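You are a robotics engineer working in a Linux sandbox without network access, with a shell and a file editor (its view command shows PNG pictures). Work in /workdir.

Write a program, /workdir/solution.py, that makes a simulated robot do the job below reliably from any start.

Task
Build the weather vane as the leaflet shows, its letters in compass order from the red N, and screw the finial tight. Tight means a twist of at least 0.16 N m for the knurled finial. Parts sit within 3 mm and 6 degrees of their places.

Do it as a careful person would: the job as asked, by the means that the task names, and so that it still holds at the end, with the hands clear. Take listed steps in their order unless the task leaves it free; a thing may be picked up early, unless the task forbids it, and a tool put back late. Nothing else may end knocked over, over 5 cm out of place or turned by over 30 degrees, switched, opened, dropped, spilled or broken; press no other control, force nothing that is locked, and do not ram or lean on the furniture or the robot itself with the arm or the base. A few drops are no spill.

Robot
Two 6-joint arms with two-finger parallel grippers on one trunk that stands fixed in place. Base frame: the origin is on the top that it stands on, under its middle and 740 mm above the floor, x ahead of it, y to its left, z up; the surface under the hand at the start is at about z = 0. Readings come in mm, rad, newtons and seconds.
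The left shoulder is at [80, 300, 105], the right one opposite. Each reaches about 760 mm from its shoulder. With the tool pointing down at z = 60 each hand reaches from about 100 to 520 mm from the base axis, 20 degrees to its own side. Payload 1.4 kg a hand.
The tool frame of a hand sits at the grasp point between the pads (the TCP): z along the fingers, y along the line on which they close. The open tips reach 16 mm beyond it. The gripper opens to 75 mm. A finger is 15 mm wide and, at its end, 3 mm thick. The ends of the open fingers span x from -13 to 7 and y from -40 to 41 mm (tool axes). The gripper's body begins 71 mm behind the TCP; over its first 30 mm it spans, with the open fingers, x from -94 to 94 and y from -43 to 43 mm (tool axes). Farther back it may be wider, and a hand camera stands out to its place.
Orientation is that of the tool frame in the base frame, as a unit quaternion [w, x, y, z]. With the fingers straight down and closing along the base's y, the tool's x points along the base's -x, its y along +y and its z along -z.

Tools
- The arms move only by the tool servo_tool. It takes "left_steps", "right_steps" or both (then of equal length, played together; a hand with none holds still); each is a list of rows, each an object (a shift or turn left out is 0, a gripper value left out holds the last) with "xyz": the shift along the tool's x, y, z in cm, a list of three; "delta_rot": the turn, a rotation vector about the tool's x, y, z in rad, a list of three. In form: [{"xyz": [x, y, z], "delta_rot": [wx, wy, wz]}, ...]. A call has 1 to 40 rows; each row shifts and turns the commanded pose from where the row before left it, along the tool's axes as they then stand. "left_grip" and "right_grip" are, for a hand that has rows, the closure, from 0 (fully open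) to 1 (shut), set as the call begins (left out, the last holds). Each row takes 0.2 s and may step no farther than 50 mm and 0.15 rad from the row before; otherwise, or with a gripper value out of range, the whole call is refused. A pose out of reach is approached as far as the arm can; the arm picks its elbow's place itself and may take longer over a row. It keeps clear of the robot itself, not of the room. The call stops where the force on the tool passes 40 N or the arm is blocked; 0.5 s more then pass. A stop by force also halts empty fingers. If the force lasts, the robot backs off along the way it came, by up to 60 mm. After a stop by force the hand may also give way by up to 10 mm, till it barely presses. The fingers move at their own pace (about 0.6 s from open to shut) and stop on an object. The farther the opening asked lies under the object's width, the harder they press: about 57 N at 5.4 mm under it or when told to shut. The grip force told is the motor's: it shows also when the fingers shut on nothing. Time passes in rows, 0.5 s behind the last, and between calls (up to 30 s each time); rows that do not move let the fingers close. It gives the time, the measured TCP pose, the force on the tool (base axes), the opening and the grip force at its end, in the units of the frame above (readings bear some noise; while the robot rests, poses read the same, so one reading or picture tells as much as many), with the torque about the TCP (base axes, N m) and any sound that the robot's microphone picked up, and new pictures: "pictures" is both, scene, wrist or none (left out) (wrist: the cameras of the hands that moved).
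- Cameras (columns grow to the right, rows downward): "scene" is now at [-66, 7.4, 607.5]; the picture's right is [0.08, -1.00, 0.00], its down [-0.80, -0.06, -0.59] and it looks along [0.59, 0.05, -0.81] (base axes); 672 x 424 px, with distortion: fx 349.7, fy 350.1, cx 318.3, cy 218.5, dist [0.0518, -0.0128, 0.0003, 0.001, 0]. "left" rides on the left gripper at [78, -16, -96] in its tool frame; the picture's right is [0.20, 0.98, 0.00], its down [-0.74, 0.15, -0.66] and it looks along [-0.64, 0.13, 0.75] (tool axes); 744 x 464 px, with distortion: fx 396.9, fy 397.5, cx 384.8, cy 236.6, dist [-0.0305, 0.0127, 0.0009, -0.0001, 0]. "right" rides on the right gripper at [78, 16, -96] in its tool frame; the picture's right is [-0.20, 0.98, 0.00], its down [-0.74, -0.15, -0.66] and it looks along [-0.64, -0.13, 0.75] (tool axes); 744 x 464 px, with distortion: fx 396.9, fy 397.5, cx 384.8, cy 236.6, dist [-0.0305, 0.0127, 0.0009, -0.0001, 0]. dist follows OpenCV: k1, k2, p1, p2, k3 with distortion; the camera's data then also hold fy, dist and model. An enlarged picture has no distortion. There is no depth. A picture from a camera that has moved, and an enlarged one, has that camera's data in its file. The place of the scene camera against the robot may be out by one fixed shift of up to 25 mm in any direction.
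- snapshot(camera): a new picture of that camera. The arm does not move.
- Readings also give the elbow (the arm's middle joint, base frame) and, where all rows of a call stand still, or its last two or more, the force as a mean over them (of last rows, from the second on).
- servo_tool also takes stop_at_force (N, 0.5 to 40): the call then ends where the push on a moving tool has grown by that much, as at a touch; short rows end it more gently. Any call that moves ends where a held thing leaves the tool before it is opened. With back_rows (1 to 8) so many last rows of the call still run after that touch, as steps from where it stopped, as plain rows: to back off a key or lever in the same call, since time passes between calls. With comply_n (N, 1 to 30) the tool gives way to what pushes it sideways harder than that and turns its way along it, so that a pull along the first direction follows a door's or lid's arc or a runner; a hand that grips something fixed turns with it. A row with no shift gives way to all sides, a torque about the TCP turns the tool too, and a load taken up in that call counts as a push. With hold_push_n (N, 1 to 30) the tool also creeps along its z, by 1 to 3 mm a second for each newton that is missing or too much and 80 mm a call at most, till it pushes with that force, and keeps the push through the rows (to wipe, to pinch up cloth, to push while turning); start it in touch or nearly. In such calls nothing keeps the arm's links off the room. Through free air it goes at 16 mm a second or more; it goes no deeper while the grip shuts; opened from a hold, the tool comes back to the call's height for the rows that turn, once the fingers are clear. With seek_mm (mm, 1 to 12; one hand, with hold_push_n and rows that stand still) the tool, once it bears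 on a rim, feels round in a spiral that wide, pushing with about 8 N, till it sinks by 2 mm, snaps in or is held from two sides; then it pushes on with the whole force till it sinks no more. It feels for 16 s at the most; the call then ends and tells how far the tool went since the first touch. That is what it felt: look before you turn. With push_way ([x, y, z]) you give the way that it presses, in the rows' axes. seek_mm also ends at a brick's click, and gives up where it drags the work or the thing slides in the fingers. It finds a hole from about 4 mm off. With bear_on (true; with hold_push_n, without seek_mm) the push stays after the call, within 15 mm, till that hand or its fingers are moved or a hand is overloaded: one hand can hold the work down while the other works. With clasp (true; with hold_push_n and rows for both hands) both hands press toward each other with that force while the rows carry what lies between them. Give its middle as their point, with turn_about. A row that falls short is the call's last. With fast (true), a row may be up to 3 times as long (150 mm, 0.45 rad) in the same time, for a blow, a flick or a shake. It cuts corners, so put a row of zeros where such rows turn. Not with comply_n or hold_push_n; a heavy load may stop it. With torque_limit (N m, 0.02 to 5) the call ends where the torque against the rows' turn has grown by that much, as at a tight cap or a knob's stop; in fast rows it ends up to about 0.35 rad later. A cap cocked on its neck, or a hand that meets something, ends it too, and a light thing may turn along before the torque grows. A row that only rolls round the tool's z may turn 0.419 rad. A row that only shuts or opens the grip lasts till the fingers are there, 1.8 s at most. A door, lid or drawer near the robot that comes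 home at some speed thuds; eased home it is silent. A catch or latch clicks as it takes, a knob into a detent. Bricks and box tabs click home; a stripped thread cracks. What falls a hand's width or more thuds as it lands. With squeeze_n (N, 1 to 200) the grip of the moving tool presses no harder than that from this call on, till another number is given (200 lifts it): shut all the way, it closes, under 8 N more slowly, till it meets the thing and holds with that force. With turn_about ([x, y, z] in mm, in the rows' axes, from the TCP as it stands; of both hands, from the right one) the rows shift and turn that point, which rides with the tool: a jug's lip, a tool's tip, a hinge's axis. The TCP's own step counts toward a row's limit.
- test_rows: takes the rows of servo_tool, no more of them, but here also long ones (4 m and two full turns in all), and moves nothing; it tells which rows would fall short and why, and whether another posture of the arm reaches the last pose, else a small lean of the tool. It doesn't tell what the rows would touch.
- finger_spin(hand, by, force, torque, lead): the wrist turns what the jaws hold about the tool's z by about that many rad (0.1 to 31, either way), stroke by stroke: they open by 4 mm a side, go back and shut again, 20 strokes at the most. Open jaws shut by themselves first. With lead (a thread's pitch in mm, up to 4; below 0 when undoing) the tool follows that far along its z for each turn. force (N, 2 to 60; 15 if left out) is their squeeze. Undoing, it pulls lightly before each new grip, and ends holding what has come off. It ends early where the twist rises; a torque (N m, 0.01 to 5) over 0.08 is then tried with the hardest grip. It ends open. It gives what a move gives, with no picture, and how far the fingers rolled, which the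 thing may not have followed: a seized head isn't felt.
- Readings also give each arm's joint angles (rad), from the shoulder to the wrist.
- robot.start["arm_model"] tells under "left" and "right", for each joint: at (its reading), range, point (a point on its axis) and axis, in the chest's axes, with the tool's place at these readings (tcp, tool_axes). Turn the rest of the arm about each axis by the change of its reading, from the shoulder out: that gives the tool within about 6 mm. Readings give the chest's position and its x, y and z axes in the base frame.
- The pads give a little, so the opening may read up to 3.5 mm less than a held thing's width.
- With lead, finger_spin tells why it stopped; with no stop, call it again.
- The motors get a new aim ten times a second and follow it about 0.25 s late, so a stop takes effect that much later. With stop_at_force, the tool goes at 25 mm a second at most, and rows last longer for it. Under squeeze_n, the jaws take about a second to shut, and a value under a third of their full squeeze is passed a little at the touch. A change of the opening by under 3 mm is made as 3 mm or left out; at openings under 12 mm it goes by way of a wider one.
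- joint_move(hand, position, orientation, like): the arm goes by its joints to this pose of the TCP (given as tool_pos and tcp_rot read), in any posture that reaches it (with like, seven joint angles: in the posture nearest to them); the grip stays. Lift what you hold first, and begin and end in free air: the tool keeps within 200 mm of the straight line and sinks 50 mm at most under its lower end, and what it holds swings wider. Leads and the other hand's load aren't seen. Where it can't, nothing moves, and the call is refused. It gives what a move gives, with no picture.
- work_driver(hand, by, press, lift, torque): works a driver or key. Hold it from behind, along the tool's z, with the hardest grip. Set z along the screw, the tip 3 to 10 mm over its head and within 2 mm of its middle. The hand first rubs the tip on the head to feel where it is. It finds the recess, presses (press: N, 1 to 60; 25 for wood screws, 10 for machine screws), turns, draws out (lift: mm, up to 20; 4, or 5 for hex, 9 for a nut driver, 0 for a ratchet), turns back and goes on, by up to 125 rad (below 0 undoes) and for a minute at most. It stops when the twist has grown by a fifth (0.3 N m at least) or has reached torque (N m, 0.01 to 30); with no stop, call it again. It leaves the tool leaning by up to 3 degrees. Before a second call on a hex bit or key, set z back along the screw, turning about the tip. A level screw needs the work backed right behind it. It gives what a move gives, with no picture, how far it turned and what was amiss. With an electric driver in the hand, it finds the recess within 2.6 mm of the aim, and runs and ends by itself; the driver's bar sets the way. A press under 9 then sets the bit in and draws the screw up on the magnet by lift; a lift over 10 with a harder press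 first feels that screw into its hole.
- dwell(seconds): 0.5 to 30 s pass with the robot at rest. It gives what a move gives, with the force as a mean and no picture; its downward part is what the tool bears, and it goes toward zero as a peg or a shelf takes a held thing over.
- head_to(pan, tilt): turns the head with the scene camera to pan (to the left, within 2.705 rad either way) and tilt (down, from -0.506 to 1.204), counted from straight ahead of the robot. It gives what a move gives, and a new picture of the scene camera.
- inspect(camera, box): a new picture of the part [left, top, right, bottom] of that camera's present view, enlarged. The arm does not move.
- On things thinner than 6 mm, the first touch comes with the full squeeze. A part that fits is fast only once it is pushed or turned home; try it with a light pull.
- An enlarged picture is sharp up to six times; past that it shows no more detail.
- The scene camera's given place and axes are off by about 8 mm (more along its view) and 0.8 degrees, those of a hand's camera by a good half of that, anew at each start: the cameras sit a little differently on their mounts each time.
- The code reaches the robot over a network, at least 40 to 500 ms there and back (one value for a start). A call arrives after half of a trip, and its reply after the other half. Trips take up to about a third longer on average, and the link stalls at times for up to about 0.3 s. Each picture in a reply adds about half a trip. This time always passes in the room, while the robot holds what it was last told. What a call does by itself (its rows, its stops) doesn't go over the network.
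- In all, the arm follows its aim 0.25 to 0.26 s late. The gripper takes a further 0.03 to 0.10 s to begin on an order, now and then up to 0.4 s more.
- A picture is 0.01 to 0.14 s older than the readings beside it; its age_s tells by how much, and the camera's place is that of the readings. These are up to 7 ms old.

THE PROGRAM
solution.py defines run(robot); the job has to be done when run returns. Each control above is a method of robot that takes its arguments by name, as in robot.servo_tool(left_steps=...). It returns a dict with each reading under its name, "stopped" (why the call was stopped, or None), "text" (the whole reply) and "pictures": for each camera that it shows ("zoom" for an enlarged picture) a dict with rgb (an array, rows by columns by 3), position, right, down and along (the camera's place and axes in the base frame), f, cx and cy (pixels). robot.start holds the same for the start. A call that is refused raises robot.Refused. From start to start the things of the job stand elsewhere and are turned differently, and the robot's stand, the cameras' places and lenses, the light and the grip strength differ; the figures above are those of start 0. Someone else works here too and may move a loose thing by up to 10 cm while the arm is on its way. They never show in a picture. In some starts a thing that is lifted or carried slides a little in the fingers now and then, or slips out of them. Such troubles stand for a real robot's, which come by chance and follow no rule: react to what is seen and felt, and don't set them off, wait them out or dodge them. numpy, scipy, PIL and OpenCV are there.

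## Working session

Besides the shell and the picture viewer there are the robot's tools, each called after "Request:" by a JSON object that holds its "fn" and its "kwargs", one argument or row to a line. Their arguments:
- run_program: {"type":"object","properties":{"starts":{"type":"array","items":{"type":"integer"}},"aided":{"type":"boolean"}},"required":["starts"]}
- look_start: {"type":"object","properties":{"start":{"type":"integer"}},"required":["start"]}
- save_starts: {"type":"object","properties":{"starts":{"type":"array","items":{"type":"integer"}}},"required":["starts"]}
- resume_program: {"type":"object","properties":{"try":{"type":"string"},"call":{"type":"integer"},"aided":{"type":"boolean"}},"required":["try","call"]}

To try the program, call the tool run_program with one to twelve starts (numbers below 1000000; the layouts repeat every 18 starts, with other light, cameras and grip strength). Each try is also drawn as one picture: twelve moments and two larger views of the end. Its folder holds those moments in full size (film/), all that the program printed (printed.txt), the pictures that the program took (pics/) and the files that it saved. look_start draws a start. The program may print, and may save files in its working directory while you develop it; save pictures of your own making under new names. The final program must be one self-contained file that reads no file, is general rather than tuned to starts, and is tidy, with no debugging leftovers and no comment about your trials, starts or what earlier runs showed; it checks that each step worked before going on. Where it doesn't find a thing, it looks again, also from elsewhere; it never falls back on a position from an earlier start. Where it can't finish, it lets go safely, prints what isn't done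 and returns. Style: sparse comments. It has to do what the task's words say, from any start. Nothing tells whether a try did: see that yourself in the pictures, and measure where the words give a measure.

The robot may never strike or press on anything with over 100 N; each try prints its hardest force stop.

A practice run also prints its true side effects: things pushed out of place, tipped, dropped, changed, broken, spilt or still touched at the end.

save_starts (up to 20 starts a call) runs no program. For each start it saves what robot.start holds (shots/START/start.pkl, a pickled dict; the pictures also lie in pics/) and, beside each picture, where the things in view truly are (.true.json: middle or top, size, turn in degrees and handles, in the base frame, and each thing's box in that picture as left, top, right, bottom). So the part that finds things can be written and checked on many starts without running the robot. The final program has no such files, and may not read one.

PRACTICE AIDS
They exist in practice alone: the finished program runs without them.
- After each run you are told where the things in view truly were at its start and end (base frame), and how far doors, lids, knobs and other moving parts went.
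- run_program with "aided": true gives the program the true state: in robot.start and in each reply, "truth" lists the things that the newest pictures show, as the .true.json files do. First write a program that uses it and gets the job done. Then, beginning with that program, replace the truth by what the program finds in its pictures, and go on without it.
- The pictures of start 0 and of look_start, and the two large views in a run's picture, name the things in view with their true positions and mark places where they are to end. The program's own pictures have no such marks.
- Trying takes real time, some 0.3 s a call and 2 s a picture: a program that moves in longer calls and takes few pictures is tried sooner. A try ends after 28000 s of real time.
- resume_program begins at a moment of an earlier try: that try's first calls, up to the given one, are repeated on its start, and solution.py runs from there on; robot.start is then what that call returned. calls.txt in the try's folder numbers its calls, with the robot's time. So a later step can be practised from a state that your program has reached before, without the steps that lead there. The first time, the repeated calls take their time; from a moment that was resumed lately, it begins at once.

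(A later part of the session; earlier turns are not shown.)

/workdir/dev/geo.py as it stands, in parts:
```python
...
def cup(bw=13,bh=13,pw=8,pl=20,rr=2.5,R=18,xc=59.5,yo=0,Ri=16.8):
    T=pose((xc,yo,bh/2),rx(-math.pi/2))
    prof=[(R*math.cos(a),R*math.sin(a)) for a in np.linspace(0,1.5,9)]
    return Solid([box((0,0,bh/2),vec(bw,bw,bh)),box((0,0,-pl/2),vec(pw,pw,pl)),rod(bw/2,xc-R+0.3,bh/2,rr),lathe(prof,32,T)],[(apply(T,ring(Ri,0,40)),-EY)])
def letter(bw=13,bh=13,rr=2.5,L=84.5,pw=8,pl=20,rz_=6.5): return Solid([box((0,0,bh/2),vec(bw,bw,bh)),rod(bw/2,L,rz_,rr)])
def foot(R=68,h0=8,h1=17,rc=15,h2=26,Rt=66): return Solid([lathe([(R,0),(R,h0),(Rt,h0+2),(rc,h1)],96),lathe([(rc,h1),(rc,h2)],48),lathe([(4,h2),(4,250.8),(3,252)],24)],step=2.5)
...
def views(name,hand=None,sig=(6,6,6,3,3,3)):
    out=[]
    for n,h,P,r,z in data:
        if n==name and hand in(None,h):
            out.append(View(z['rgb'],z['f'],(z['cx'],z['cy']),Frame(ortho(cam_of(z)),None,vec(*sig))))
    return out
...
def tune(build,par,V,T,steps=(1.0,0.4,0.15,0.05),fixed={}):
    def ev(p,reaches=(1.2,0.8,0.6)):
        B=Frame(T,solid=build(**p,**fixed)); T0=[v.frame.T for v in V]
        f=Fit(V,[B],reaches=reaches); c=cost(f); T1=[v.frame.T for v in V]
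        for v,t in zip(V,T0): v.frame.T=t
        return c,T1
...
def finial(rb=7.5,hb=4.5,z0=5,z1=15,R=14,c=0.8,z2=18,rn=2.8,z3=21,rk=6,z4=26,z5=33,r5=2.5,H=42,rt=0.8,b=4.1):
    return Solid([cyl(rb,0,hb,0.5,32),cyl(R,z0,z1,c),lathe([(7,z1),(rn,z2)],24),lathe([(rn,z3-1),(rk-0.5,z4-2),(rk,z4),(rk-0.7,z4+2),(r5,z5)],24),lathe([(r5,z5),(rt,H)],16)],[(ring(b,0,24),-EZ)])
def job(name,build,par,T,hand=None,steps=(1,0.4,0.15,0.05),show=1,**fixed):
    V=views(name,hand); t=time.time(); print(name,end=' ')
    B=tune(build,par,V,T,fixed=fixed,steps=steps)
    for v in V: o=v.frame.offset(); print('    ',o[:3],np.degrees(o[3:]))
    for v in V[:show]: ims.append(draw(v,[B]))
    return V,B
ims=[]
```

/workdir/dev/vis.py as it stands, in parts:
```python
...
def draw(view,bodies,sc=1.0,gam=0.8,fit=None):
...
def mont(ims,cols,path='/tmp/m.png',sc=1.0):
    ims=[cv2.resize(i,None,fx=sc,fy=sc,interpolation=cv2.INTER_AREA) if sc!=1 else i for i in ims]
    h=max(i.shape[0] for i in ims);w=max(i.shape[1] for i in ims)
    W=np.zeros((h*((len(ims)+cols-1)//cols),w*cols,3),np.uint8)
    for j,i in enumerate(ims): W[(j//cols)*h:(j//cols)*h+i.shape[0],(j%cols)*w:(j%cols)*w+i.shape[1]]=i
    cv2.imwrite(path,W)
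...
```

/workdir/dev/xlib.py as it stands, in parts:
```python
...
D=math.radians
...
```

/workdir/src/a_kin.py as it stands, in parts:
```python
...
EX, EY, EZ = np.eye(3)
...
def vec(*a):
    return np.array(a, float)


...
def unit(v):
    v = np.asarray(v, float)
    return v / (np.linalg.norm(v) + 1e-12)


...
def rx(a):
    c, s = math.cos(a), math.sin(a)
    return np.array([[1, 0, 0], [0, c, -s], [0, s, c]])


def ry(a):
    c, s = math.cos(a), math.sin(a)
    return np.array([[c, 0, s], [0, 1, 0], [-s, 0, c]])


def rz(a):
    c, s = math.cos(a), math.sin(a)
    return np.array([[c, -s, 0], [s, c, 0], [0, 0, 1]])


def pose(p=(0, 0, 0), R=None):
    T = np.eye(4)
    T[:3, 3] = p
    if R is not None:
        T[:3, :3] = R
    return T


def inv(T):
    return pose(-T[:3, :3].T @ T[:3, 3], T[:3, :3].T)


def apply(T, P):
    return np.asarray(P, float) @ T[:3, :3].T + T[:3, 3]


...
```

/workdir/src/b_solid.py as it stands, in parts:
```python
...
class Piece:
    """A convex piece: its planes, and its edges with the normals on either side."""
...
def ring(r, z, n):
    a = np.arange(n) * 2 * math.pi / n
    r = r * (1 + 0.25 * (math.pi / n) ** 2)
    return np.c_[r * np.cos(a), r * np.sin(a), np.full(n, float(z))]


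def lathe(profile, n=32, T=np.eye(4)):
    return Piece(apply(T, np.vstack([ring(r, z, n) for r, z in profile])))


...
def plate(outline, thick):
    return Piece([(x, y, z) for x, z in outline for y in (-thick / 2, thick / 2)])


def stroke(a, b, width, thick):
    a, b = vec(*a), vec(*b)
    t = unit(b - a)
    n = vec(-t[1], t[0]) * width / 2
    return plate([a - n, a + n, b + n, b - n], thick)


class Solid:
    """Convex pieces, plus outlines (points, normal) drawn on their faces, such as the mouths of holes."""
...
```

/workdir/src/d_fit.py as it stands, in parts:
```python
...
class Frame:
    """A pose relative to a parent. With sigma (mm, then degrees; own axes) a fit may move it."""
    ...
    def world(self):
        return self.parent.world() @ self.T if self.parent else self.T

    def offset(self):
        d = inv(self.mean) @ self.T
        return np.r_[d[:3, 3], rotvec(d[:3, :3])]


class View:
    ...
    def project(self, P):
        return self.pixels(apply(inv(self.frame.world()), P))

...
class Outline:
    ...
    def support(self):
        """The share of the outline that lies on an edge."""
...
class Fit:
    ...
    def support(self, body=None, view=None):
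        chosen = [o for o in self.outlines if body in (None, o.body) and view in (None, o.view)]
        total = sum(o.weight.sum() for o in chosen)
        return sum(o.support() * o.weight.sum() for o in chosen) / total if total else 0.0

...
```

View /tmp/m.png

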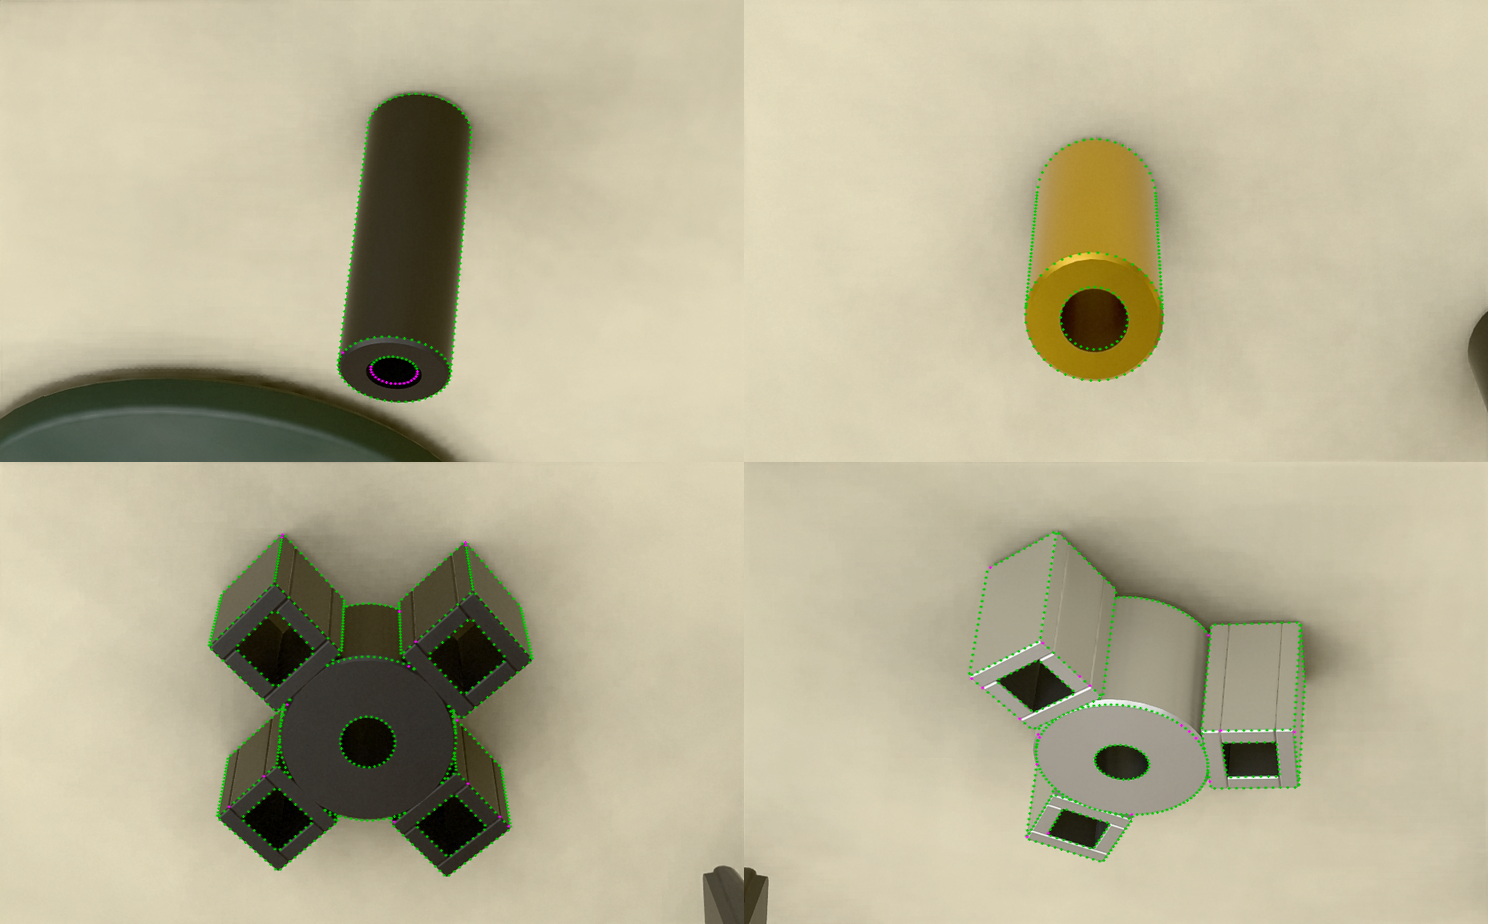

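```bash
cd /workdir; sed -i '1i import os; os.environ["OMP_NUM_THREADS"]="1"; os.environ["OPENBLAS_NUM_THREADS"]="1"' dev/vis.py
sed -i 's/T=pose((xc,yo,bh\/2),rx(-math.pi\/2))/T=pose((xc,yo,bh\/2),rx(math.pi\/2))/; s/ring(Ri,0,40)),-EY)/ring(Ri,0,40)),EY)/; s/        B=Frame(T,solid=build(\*\*p,\*\*fixed)); T0/        try: build(**p,**fixed)\n        except Exception: return 9,None\n        B=Frame(T,solid=build(**p,**fixed)); T0/' dev/geo.py
cat > dev/g2.py <<'EOF'
exec(open('/workdir/dev/geo.py').read())
def cupT(c,yaw):
    R=rz(D(yaw))@ry(-D(11))@rx(math.pi/2); return pose(vec(*c)-R@vec(35.5,-5.5,2),R)
job('cup',cup,dict(bw=13,bh=13,pw=8,pl=20,rr=2.5,R=18,yo=0,Ri=16.8),cupT((207,-56,9),-157),'left',xc=59.5)
job('cup',cup,dict(bw=13,bh=13,pw=8,pl=20,rr=2.5,R=18,yo=0,Ri=16.8),cupT((263,-431,9),73),'right',xc=59.5)
job('foot',foot,dict(h0=8,h1=20,rc=16,h2=30,Rt=66),pose((516,-132,0)),R=68)
for yaw in (7+90,7-90,7,187):
    R=rz(D(yaw))@ry(math.pi/2); T=pose(vec(172,-302,14)-R@vec(0,0,21),R); V=views('finial'); B=Frame(T,solid=finial())
    print(yaw,[round(Fit([v],[B],search=20).support(),2) for v in V])
mont(ims,2,sc=0.8)
EOF
time python3 dev/g2.py 2>&1 | tail -30
```

```text
cup {'bw': 12.85, 'bh': 14, 'pw': 7.6, 'pl': 20.25, 'rr': 2.65, 'R': 18, 'yo': 0.4, 'Ri': 17.95} cost 0.490 support 0.63
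     [-2.32  0.15 -4.43] [ 0.83 -0.6  -0.1 ]
     [-0.18 -6.35 18.32] [ 3.82 -1.42  1.  ]
     [0.01 4.31 0.71] [ 3.18 -2.    2.54]
cup {'bw': 12.4, 'bh': 14, 'pw': 8.25, 'pl': 20.9, 'rr': 2.35, 'R': 18.55, 'yo': 0.45, 'Ri': 18.5} cost 0.473 support 0.65
     [-1.86 -0.42 -1.3 ] [0.2  2.02 0.45]
     [ 2.28 -0.97 -0.61] [ 0.39 -0.28  1.04]
     [ 1.97 -2.17 -3.5 ] [-0.62  0.46  1.27]
foot {'h0': 8.05, 'h1': 19.6, 'rc': 16.3, 'h2': 29.25, 'Rt': 66.25} cost 0.261 support 0.85
     [ 0.17 -2.    1.23] [ 0.74 -0.23 -0.21]
     [-0.68 -7.76  1.07] [-0.5   0.45  0.08]
97 [np.float64(0.34), np.float64(0.37)]
-83 [np.float64(0.4), np.float64(0.36)]
7 [np.float64(0.65), np.float64(0.68)]
187 [np.float64(0.12), np.float64(0.43)]
real	0m9.858s
user	0m9.635s
sys	0m0.161s
```

View /tmp/m.png

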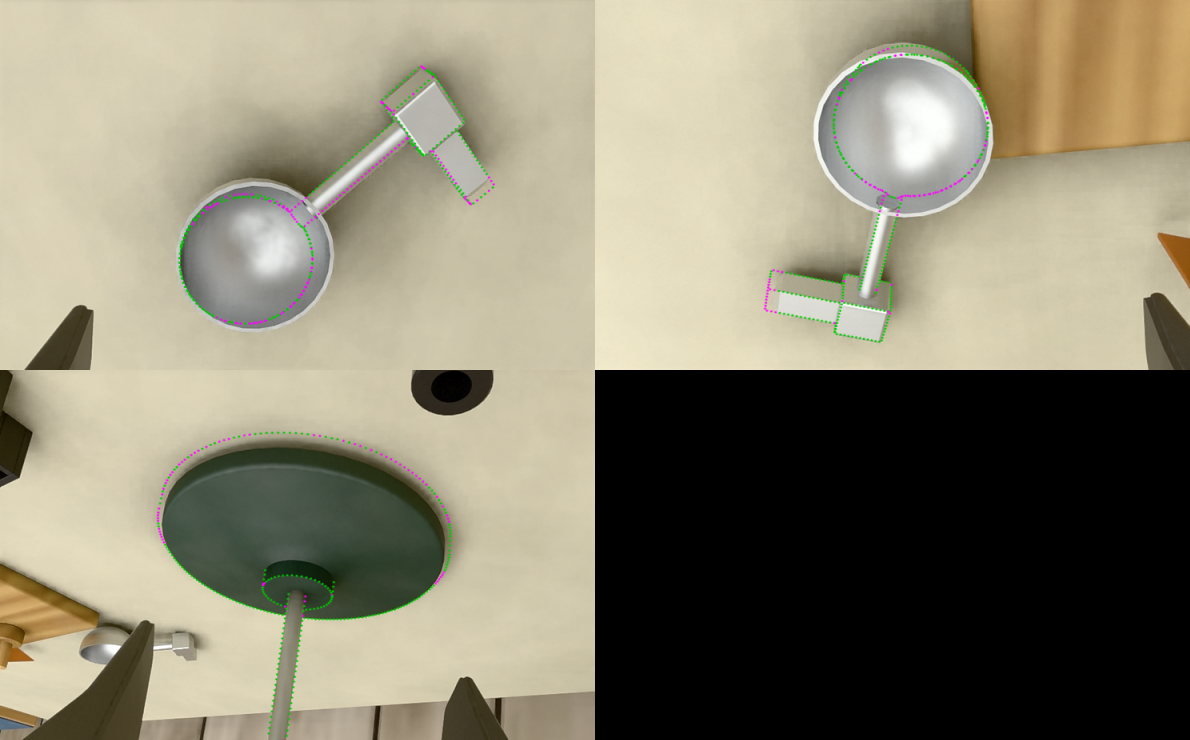

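```bash
cd /workdir; cat >> dev/geo.py <<'EOF'
def cup2(bw=13,bh=14,pw=8,pl=18,rr=2.5,R=21,dep=18,xc=56.5,yo=0,Ri=19.8,ch=1.5,cw=1.0):
    T=pose((xc,yo,bh/2),rx(math.pi/2))
    prof=[(R*math.cos(a),dep*math.sin(a)) for a in np.linspace(0,1.5,9)]
    peg=Piece([(x*w/2,y*w/2,z) for x in(-1,1) for y in(-1,1) for w,z in((pw,0),(pw,-pl+ch),(pw-2*cw,-pl))])
    return Solid([box((0,0,bh/2),vec(bw,bw,bh)),peg,rod(bw/2,xc-R+0.3,bh/2,rr),lathe(prof,32,T)],[(apply(T,ring(Ri,0,40)),EY)])
EOF
cat > dev/g2.py <<'EOF'
exec(open('/workdir/dev/geo.py').read())
def cupT(c,yaw):
    R=rz(D(yaw))@ry(-D(11))@rx(math.pi/2); return pose(vec(*c)-R@vec(35.5,-5.5,5),R)
P=dict(bw=13,bh=14,pw=8,pl=18,rr=2.5,R=21,dep=18,yo=0,Ri=19.8,ch=1.5,cw=1.0)
job('cup',cup2,P,cupT((207,-56,9),-157),'left',xc=56.5,steps=(0.5,0.2,0.1),show=3)
job('cup',cup2,P,cupT((263,-431,9),73),'right',xc=56.5,steps=(0.5,0.2,0.1),show=0)
for h0,h1,h2 in ((6,20,30),(6,24,34),(8,24,34),(8,28,38)):
    job('foot',foot,dict(h0=h0,h1=h1,rc=16,h2=h2,Rt=66),pose((516,-132,0)),R=68,show=h1==24 and h0==8)
R=rz(D(7))@ry(math.pi/2); T=pose(vec(172,-302,14)-R@vec(0,0,21),R)
job('finial',finial,dict(rb=7.5,hb=4.5,z0=5,z1=15,c=0.8,z2=18,rn=2.8,z3=21,rk=6,z4=26,z5=33,r5=2.5,rt=0.8,b=4.1,R=14),T,show=2,H=42)
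mont(ims,2,sc=0.8)
EOF
time python3 dev/g2.py 2>&1 | tail -30
```

```text
cup {'bw': 12.2, 'bh': 14.1, 'pw': 8.1, 'pl': 17.7, 'rr': 3.0, 'R': 21, 'dep': 19.8, 'yo': 3.3, 'Ri': 19.9, 'ch': 1.5, 'cw': 1.2} cost 0.223 support 0.89
     [ 8.02 -2.45 -5.51] [-0.33 -2.51 -1.32]
     [-1.27 -6.5  -6.36] [ 0.31 -0.6  -0.41]
     [-3.66 -3.56 -7.97] [ 0.3  -0.14 -0.46]
cup {'bw': 12.1, 'bh': 14.0, 'pw': 8.2, 'pl': 18.3, 'rr': 3.0, 'R': 21.1, 'dep': 21.3, 'yo': 3.1, 'Ri': 20.0, 'ch': 2.0, 'cw': 1.7} cost 0.124 support 0.95
     [2.16 0.28 3.79] [0.68 0.39 0.25]
     [ 1.49 -1.28  2.77] [ 0.43 -0.1   0.6 ]
     [0.41 0.48 1.72] [0.65 0.47 0.73]
foot {'h0': 7.6, 'h1': 28.55, 'rc': 16.1, 'h2': 29.2, 'Rt': 66.4} cost 0.255 support 0.85
     [ 0.41 -1.07  1.76] [ 0.97 -0.29 -0.17]
     [-0.84 -7.36  1.59] [-0.36  0.5   0.04]
foot {'h0': 7.6, 'h1': 25.4, 'rc': 16.25, 'h2': 34, 'Rt': 66.4} cost 0.285 support 0.82
     [ 0.1  -0.83  1.77] [ 1.01 -0.22 -0.18]
     [-0.85 -7.35  1.58] [-0.36  0.5   0.04]
foot {'h0': 7.6, 'h1': 24.6, 'rc': 16, 'h2': 34, 'Rt': 66.4} cost 0.287 support 0.82
     [ 0.03 -0.86  1.85] [ 1.01 -0.2  -0.18]
     [-0.86 -7.36  1.59] [-0.36  0.5   0.04]
foot {'h0': 7.6, 'h1': 35.0, 'rc': 10, 'h2': 34, 'Rt': 66.4} cost 0.211 support 0.89
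     [-0.09 -0.71  1.77] [ 1.03 -0.18 -0.19]
     [-0.85 -7.37  1.59] [-0.36  0.5   0.04]
finial {'rb': 7.5, 'hb': 7.1, 'z0': 4.9, 'z1': 15, 'c': -0.2, 'z2': 15.6, 'rn': 3.8, 'z3': 21, 'rk': 5, 'z4': 25, 'z5': 33, 'r5': 2.5, 'rt': -0.2, 'b': 4.1, 'R': 12.2} cost 0.282 support 0.82
     [ 7.65 -1.84 14.47] [ 0.72 -1.62 -0.38]
     [ 2.6  -9.53 16.94] [-0.51 -0.24  0.43]
real	0m24.508s
user	0m24.110s
sys	0m0.362s
```

View /tmp/m.png

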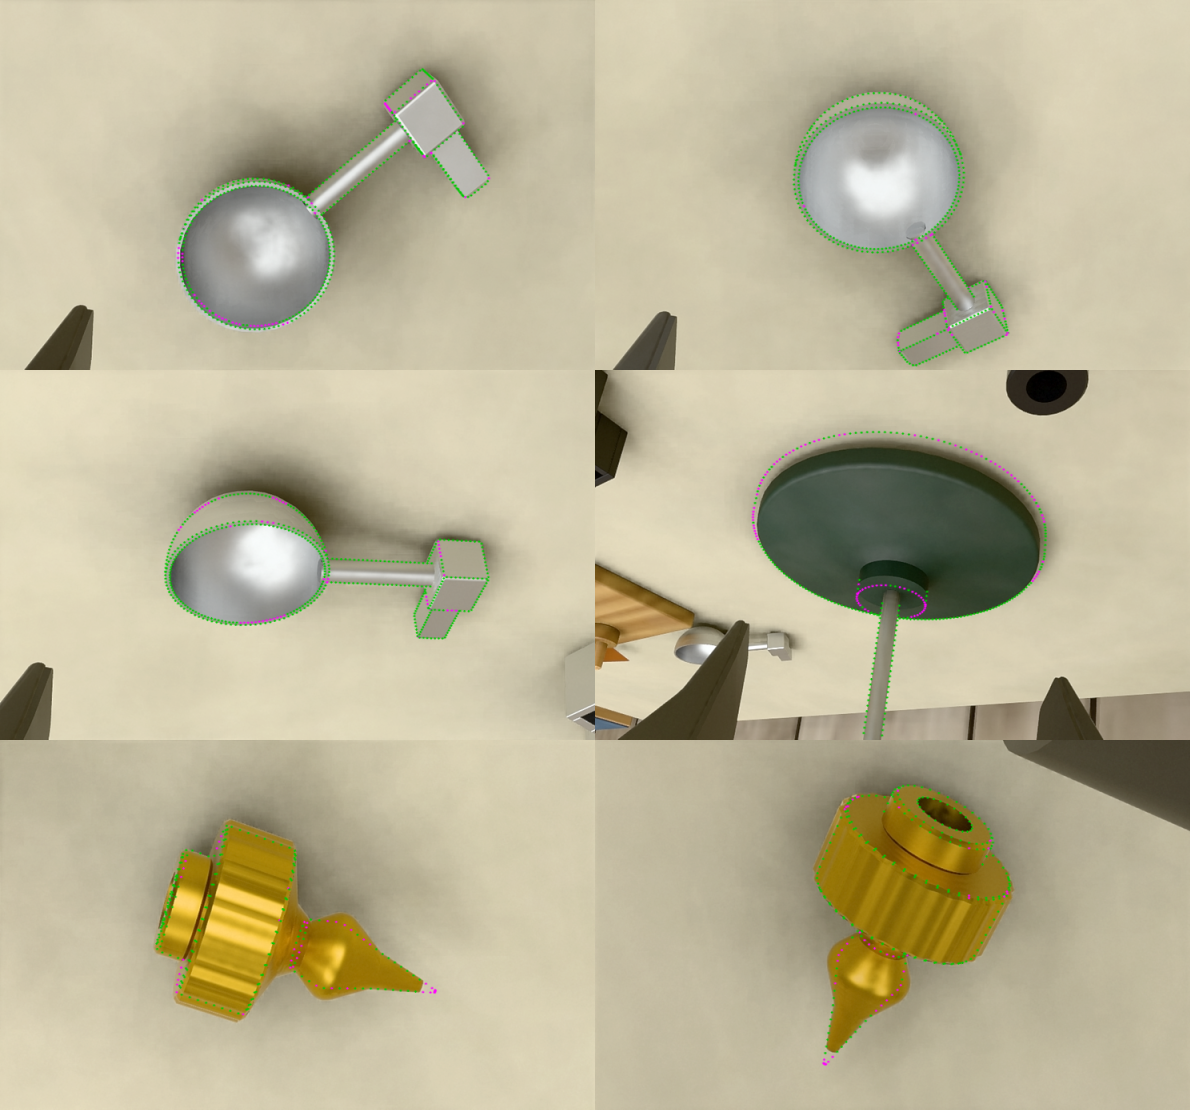

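```bash
cd /workdir; cat > dev/g2.py <<'EOF'
exec(open('/workdir/dev/geo.py').read())
def rect(v,T,x0,x1,z0,z1,k=8,g=5):
    xs=np.arange(x0,x1,1/k); zs=np.arange(z1,z0,-1/k); X_,Z=np.meshgrid(xs,zs)
    u=v.project(apply(T,np.c_[X_.ravel(),0*X_.ravel(),Z.ravel()])).astype(np.float32).reshape(*X_.shape,2)
    im=cv2.remap(v.rgb[:,:,::-1],u[...,0],u[...,1],cv2.INTER_CUBIC); im=(255*(im/255.)**0.75).astype(np.uint8); o=im.copy()
    for x in range(int(np.ceil(x0/g))*g,x1,g):
        cv2.line(o,(int((x-x0)*k),0),(int((x-x0)*k),9999),(255,0,0),1)
        if x%(2*g)==0: cv2.putText(im,str(x),(int((x-x0)*k),12),0,0.4,(255,0,0)); cv2.putText(o,str(x),(int((x-x0)*k),12),0,0.4,(255,0,0))
    for z in range(int(np.ceil(z0/g))*g,z1,g):
        cv2.line(o,(0,int((z1-z)*k)),(9999,int((z1-z)*k)),(255,0,0),1)
        if z%(2*g)==0: cv2.putText(im,str(z),(0,int((z1-z)*k)),0,0.4,(255,0,0)); cv2.putText(o,str(z),(0,int((z1-z)*k)),0,0.4,(255,0,0))
    return cv2.addWeighted(im,0.65,o,0.35,0)
if __name__=='__main__':
  for R in (65,68):
    V=views('foot'); T=pose((516,-132,0))
    for v in V: Fit([v],[Frame(T,solid=foot(R=R,h0=8,Rt=R-2,h1=20,h2=28,rc=15))],search=20,reaches=(8,6,4,3,2))
    B=tune(foot,dict(R=R,h0=8,h1=20,rc=15,h2=28,Rt=R-2),V,T,steps=(2,1,0.4,0.15))
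    for v in V: o=v.frame.offset(); print('    ',o[:3],np.degrees(o[3:]))
    ims.append(draw(V[0],[B]))
  R=rz(D(7))@ry(math.pi/2); T=pose(vec(172,-302,14)-R@vec(0,0,21),R)
  V,B=job('finial',finial,dict(rb=7.5,hb=4.5,z0=5.5,z1=16.5,z2=20.5,rn=3.5,z3=22,rk=6.2,z4=27,z5=34,r5=2.7,b=4.1),T,show=2,H=42,R=14,c=0.5,rt=0.9,steps=(0.5,0.2,0.1))
  e=apply(inv(T),V[0].frame.world()[:3,3]); a=math.atan2(e[1],e[0])
  ims.append(rect(V[0],T@pose(R=rz(a+math.pi/2)),-20,20,-4,45,k=9))
  mont(ims,2,sc=0.8)
EOF
time python3 dev/g2.py 2>&1 | tail -30
```

```text
{'R': 66.25, 'h0': 10.4, 'h1': 27.25, 'rc': 16.7, 'h2': 28.8, 'Rt': 63.85} cost 0.267 support 0.87
     [ 1.17 -7.38 -2.34] [-0.42 -0.41 -0.24]
     [ -1.15 -10.71   4.3 ] [-1.08  0.65  0.14]
{'R': 68.55, 'h0': 7.6, 'h1': 21.55, 'rc': 16.85, 'h2': 28.15, 'Rt': 66.8} cost 0.183 support 0.90
     [ 0.5  -3.92 -6.17] [ 0.25 -0.23 -0.24]
     [-0.6  -6.48 -0.43] [-0.31  0.4   0.06]
finial {'rb': 8.0, 'hb': 5.0, 'z0': 5.1, 'z1': 15.9, 'z2': 23.0, 'rn': 3.2, 'z3': 22.2, 'rk': 6.7, 'z4': 27, 'z5': 34.2, 'r5': 2.8, 'b': 4.3} cost 0.144 support 0.94
     [ 1.49 -2.18  6.2 ] [-0.06  0.2   0.63]
     [ 1.89 -4.34  5.1 ] [-0.29 -0.13  0.43]
real	0m12.267s
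user	0m11.875s
sys	0m0.184s
```

View /tmp/m.png

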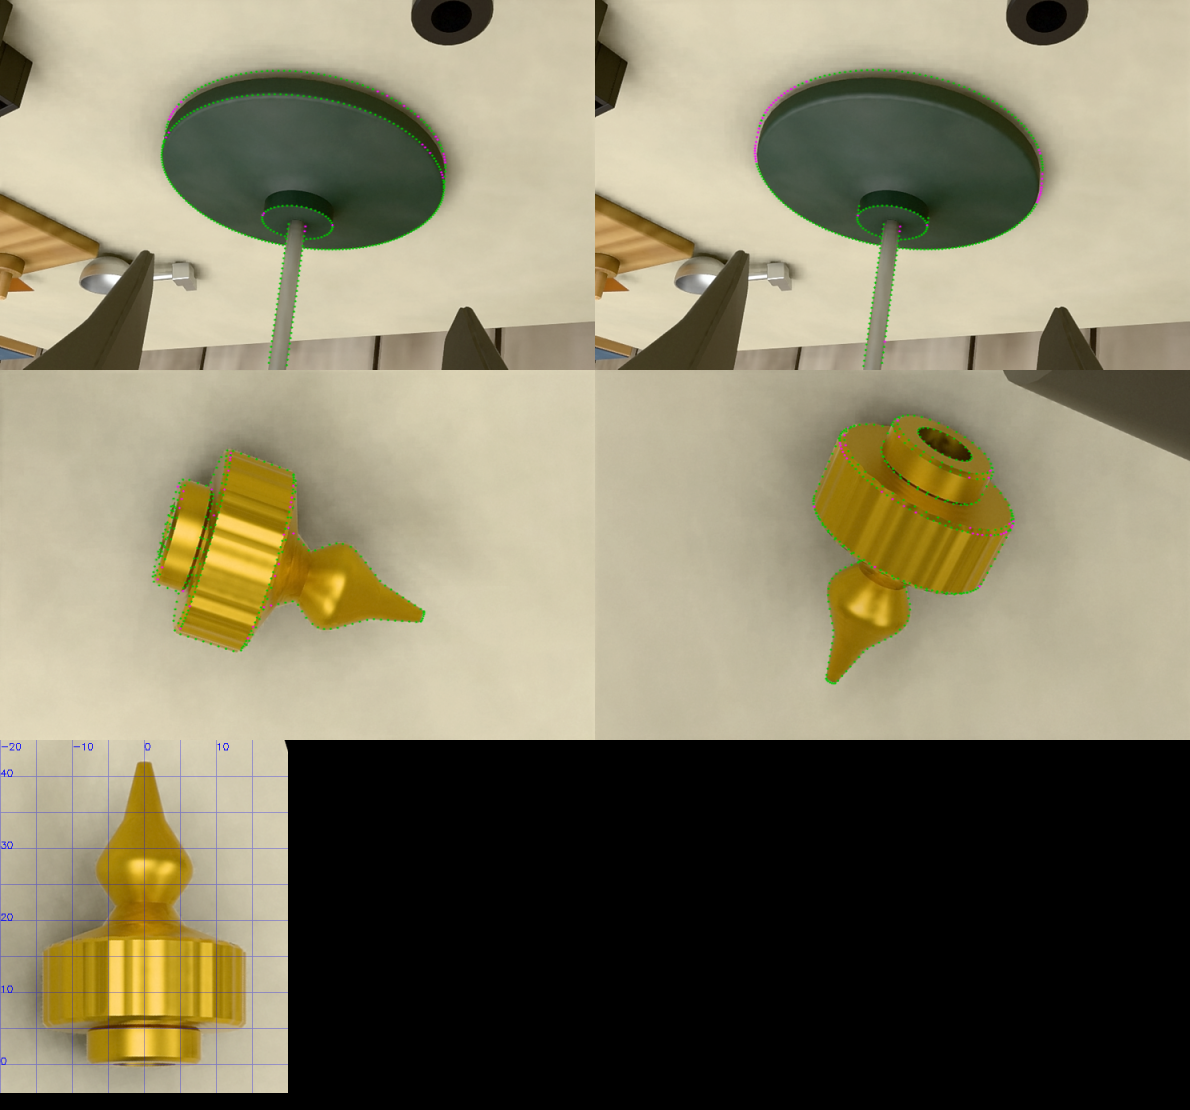

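```bash
cd /workdir; cat > dev/g3.py <<'EOF'
__name__='x'
exec(open('/workdir/dev/g2.py').read())
def foot2(R=68,zb=2.5,h0=11,c=1.5,h1=20,rc=16.5,h2=28): return Solid([lathe([(R,zb),(R,h0),(R-c,h0+c),(rc,h1)],96),lathe([(rc,h1),(rc,h2)],48),lathe([(4,h2),(4,250.8),(3,252)],24)],step=2.5)
for R,zb in ((68,3),(66,2),(67,4)):
    V=views('foot'); T=pose((516,-132,0))
    for v in V: Fit([v],[Frame(T,solid=foot2(R=R,zb=zb))],search=20,reaches=(8,6,4,3,2))
    B=tune(foot2,dict(R=R,zb=zb,h0=11,c=1.5,h1=20,rc=16.5,h2=28),V,T,steps=(1,0.4,0.15))
    for v in V: o=v.frame.offset(); print('    ',o[:3],np.degrees(o[3:]))
    if R==68: ims.append(draw(V[0],[B]))
def letter(bw=12,bh=14,rr=3,L=85,rz_=7): return Solid([box((0,0,bh/2),vec(bw,bw,bh)),rod(bw/2,L,rz_,rr)])
for n,c in (('N',(358,162,44)),('S',(418,183,44)),('W',(297,141,44)),('E',(237,120,44))):
    R=rz(D(109))@ry(D(2)); T=pose(vec(*c)-R@vec(39.5,0,13.5),R); print(T[:3,3])
    V,B=job(n,letter,dict(bw=12,bh=14,rr=3,L=85,rz_=7),T,show=0,steps=(0.4,0.15))
    k=np.argmax([abs(unit(apply(inv(T),v.frame.world()[:3,3])-vec(60,0,20))[1]) for v in V])
    ims.append(rect(V[k],T,40,95,-2,52,k=8.5))
R=rz(D(0))@ry(D(0)); 
for s in (1,):
    T=pose((453+20,-452,0),R)
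    V,B=job('fish',fishhub,dict(r=10,h=26,b=4.4,rr=3,rz_=13),T,show=1,x0=-25,x1=65)
    ims.append(rect(V[1],T,-150,-10,-15,45,k=5.3,g=5));ims.append(rect(V[1],T,-20,120,-15,45,k=5.3,g=5))
mont(ims[1:5],4,'/tmp/m1.png');mont([ims[0]]+ims[5:],2,'/tmp/m2.png')
mont([cv2.imread('/tmp/m1.png')[:,:1880],cv2.imread('/tmp/m2.png')],1)
im=cv2.imread('/tmp/m.png'); a=cv2.imread('/tmp/m1.png'); b=cv2.imread('/tmp/m2.png')[:800]
W=np.zeros((a.shape[0]+b.shape[0],a.shape[1],3),np.uint8); W[:a.shape[0]]=a; W[a.shape[0]:,:b.shape[1]]=b; cv2.imwrite('/tmp/m.png',W)
EOF
time python3 dev/g3.py 2>&1 | grep -v '^     '
```

```text
{'R': 68.85, 'zb': 3.25, 'h0': 10.85, 'c': 1.5, 'h1': 21.8, 'rc': 16.9, 'h2': 31.4} cost 0.238 support 0.84
{'R': 67.15, 'zb': 1, 'h0': 11.75, 'c': 1.9, 'h1': 20, 'rc': 16.65, 'h2': 28} cost 0.279 support 0.84
{'R': 68.15, 'zb': 1.15, 'h0': 12, 'c': 1.95, 'h1': 27.85, 'rc': 11.5, 'h2': 28} cost 0.265 support 0.84
[371.01 124.23  31.89]
N {'bw': 12.95, 'bh': 14.15, 'rr': 3, 'L': 87.85, 'rz_': 7} cost 0.210 support 0.86
[431.01 145.23  31.89]
S {'bw': 12.55, 'bh': 13.85, 'rr': 3, 'L': 85.6, 'rz_': 7} cost 0.266 support 0.80
[310.01 103.23  31.89]
W {'bw': 12.8, 'bh': 13.6, 'rr': 3, 'L': 85.8, 'rz_': 7} cost 0.311 support 0.81
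[250.01  82.23  31.89]
E {'bw': 12, 'bh': 11.85, 'rr': 3, 'L': 85.4, 'rz_': 7.4} cost 0.470 support 0.64
fish {'r': 10.4, 'h': 26.65, 'b': 3.8, 'rr': 3, 'rz_': 13.4} cost 0.225 support 0.86
real	0m15.829s
user	0m15.231s
sys	0m0.231s
```

View /tmp/m.png

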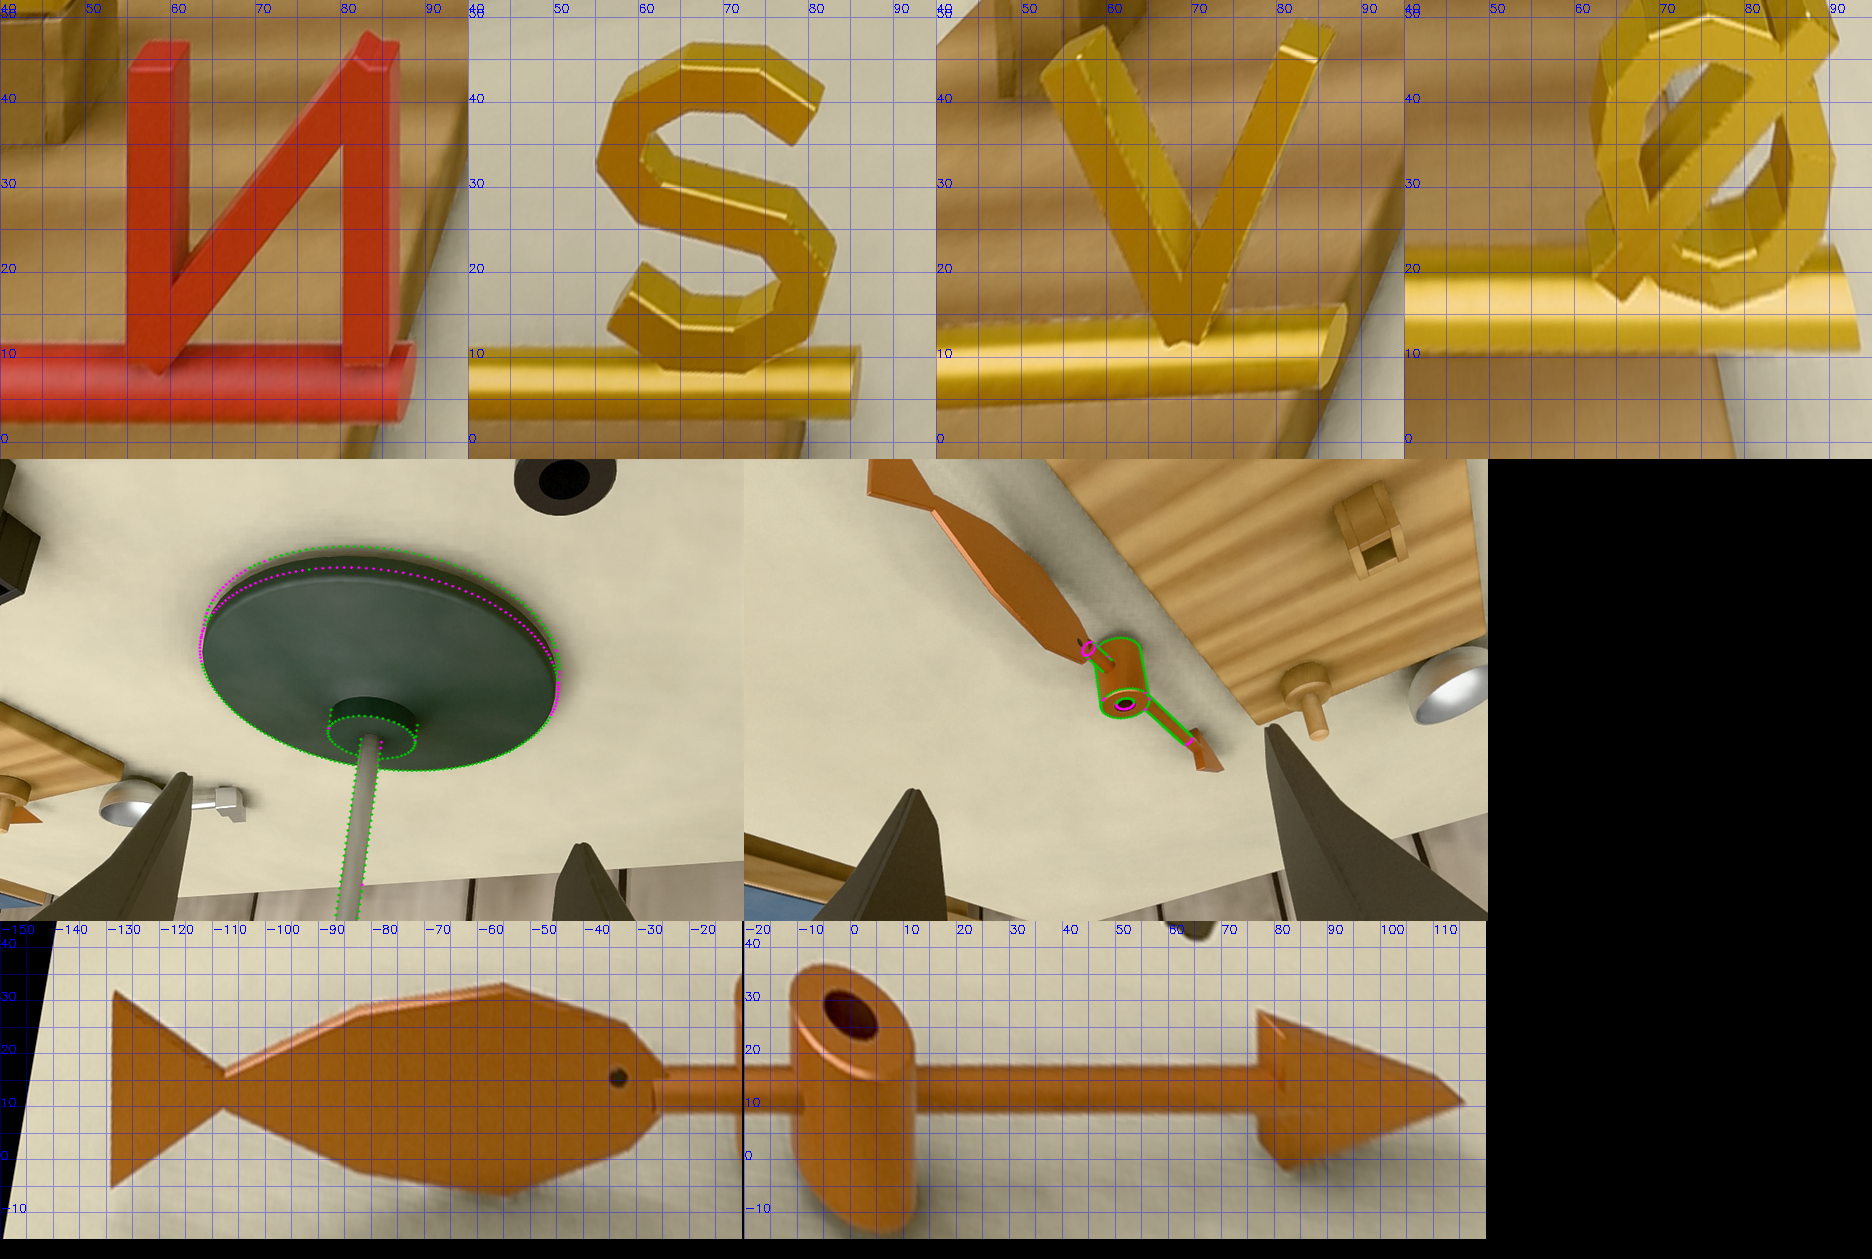

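```bash
cd /workdir; cat > dev/g4.py <<'EOF'
__name__='x'
exec(open('/workdir/dev/g2.py').read())
def foot2(R=68,zb=0,h0=11,c=1.5,h1=20,rc=16.5,h2=28): return Solid([lathe([(R,zb),(R,h0),(R-c,h0+c),(rc,h1)],96),lathe([(rc,h1),(rc,h2)],48),lathe([(4,h2),(4,250.8),(3,252)],24)],step=2.5)
for h0 in (6,8):
    V=views('foot'); T=pose((516,-132,0))
    for v in V: v.floor*=5; Fit([v],[Frame(T,solid=foot2(h0=h0))],search=20,reaches=(8,6,4,3,2))
    B=tune(foot2,dict(h0=h0,c=1.5,h1=18,rc=16.5,h2=26),V,T,steps=(1,0.4,0.15))
    for v in V: o=v.frame.offset(); print('    ',o[:3],np.degrees(o[3:]))
ims.append(draw(V[0],[B]))
def arm(bw=12): return [box((0,0,7),vec(bw,bw,14)),rod(bw/2,85,7,3)]
def poly(P,w,t): return [stroke(a,b,w,t) for a,b in zip(P,P[1:])]
def LN(x0=58,x1=82,z0=10,z1=44,w=5,t=4,bw=12.5): return Solid(arm(bw)+poly([(x0,z1),(x0,z0),(x1,z1),(x1,z0)],w,t))
def LV(x0=57,x1=82,z0=10,z1=44,w=5,t=4,bw=12.5): return Solid(arm(bw)+poly([(x0,z1),((x0+x1)/2,z0),(x1,z1)],w,t))
def LO(xc=70,zc=27,a=11,b=16,sa=12,sb=17,w=5,t=4,bw=12.5): return Solid(arm(bw)+poly([(xc+a*math.cos(k*math.pi/6),zc+b*math.sin(k*math.pi/6)) for k in range(13)],w,t)+poly([(xc-sa,zc-sb),(xc+sa,zc+sb)],w,t))
def LS(xc=69.5,zc=27,a0=10.5,b0=11,a1=5,b1=15.5,a2=3.5,a3=9,b3=12,a4=10.5,b4=6,a5=7.5,b5=2,w=5,t=4,bw=12.5):
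    H=[(a0,b0),(a1,b1),(-a2,b1),(-a3,b3),(-a4,b4),(-a5,b5)]; P=H+[(-x,-z) for x,z in H[::-1]]
    return Solid(arm(bw)+poly([(xc+x,zc+z) for x,z in P],w,t))
import inspect
for n,c,b in (('N',(358,162,44),LN),('S',(418,183,44),LS),('W',(297,141,44),LV),('E',(237,120,44),LO)):
    R=rz(D(109))@ry(D(2)); T=pose(vec(*c)-R@vec(39.5,0,13.5),R)
    V,B=job(n,b,{k:p.default for k,p in inspect.signature(b).parameters.items()},T,show=0,steps=(1,0.4,0.15))
    k=np.argmax([abs(unit(apply(inv(T),v.frame.world()[:3,3])-vec(60,0,20))[1]) for v in V]); ims.append(draw(V[k],[B]))
def fish(h=26,zr=13,x0=26,x1=32,z1=11,x2=54,x3=80,z3=14,x4=104,z4=3,x5=124,z5=17,t=3,xa=74,za=13,ta=6,r=10):
    sym=lambda P:[(x,zr+s*z) for x,z in P for s in(1,-1)]
    return Solid([cyl(r,0,h,0.6),rod(-x0,xa,zr,3),plate(sym([(-x0,3),(-x1,z1),(-x2,18),(-x3,z3),(-x4,z4)]),t),plate(sym([(-x4,z4),(-x5,z5)]),t),plate(sym([(xa,za),(230-x5,0.1)]),ta)],[(ring(4.4,h,32),EZ)])
R=ry(D(3)); T=pose(vec(453,-452,16)-R@vec(-9,0,13),R)
job('fish',fish,{k:p.default for k,p in inspect.signature(fish).parameters.items()},T,show=3,steps=(2,1,0.4,0.15))
mont(ims,3,sc=0.75)
EOF
time python3 dev/g4.py 2>&1 
```

```text
{'h0': 7.6, 'c': 1.1, 'h1': 18.4, 'rc': 16.5, 'h2': 26} cost 0.314 support 0.78
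     [ 0.81 -2.07 -4.39] [ 0.73 -0.3  -0.18]
     [-0.38 -6.06  2.04] [-0.03  0.4   0.01]
{'h0': 7.6, 'c': 0.5, 'h1': 26.2, 'rc': 10.5, 'h2': 25.6} cost 0.256 support 0.86
     [ 0.58 -0.27 -5.41] [ 1.04 -0.25 -0.17]
     [-0.2  -5.35  2.14] [ 0.14  0.36 -0.01]
N {'x0': 57.7, 'x1': 82.4, 'z0': 11.6, 'z1': 44.8, 'w': 5, 't': 3.85, 'bw': 12.9} cost 0.226 support 0.88
     [5.6  2.7  0.25] [ 0.9  -2.34 -2.02]
     [  2.32   1.55 -13.43] [ 1.23 -1.22 -0.46]
     [  0.14   3.26 -14.42] [ 0.81 -0.64 -0.86]
S {'xc': 68.9, 'zc': 28.4, 'a0': 10.5, 'b0': 10.85, 'a1': 4.4, 'b1': 15.5, 'a2': 3.7, 'a3': 10, 'b3': 12, 'a4': 10.95, 'b4': 6.6, 'a5': 7.5, 'b5': 2, 'w': 4.85, 't': 4, 'bw': 12.5} cost 0.316 support 0.78
     [-3.01  0.13 -7.16] [-0.28 -0.06 -0.82]
     [ 3.22  5.92 -9.45] [ 2.46 -1.57 -0.46]
     [ -3.94   7.86 -12.52] [ 2.08  0.6  -0.86]
W {'x0': 55.15, 'x1': 82.25, 'z0': 12.4, 'z1': 44.6, 'w': 4.75, 't': 3.85, 'bw': 12.65} cost 0.213 support 0.92
     [-4.82 -0.5  -6.88] [-0.15  0.28  0.13]
     [ 2.21  1.2  -9.62] [ 1.67 -1.35 -0.51]
     [ -1.75   2.64 -11.15] [ 0.94 -0.42 -0.79]
E {'xc': 67.55, 'zc': 27.75, 'a': 11.8, 'b': 16, 'sa': 14.25, 'sb': 17.25, 'w': 5, 't': 4, 'bw': 12.5} cost 0.323 support 0.80
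     [-2.59  2.71 -5.38] [ 0.83 -0.27 -0.35]
     [-3.94  0.18 -8.62] [ 1.53  0.13 -0.17]
     [-3.3   3.64 -7.67] [ 1.47 -0.14 -1.18]
fish {'h': 26.45, 'zr': 13.3, 'x0': 23.4, 'x1': 31, 'z1': 10.85, 'x2': 53, 'x3': 79.55, 'z3': 14.15, 'x4': 104, 'z4': 2.7, 'x5': 123.85, 'z5': 16.85, 't': 1.7, 'xa': 76.85, 'za': 12.1, 'ta': 5.05, 'r': 10} cost 0.233 support 0.90
     [1.4  0.68 0.53] [ 0.49 -0.01  0.52]
     [2.76 1.18 1.25] [0.58 0.12 0.41]
     [ 1.05 -0.99  1.13] [0.24 0.09 0.47]
real	0m30.057s
user	0m29.427s
sys	0m0.445s
```

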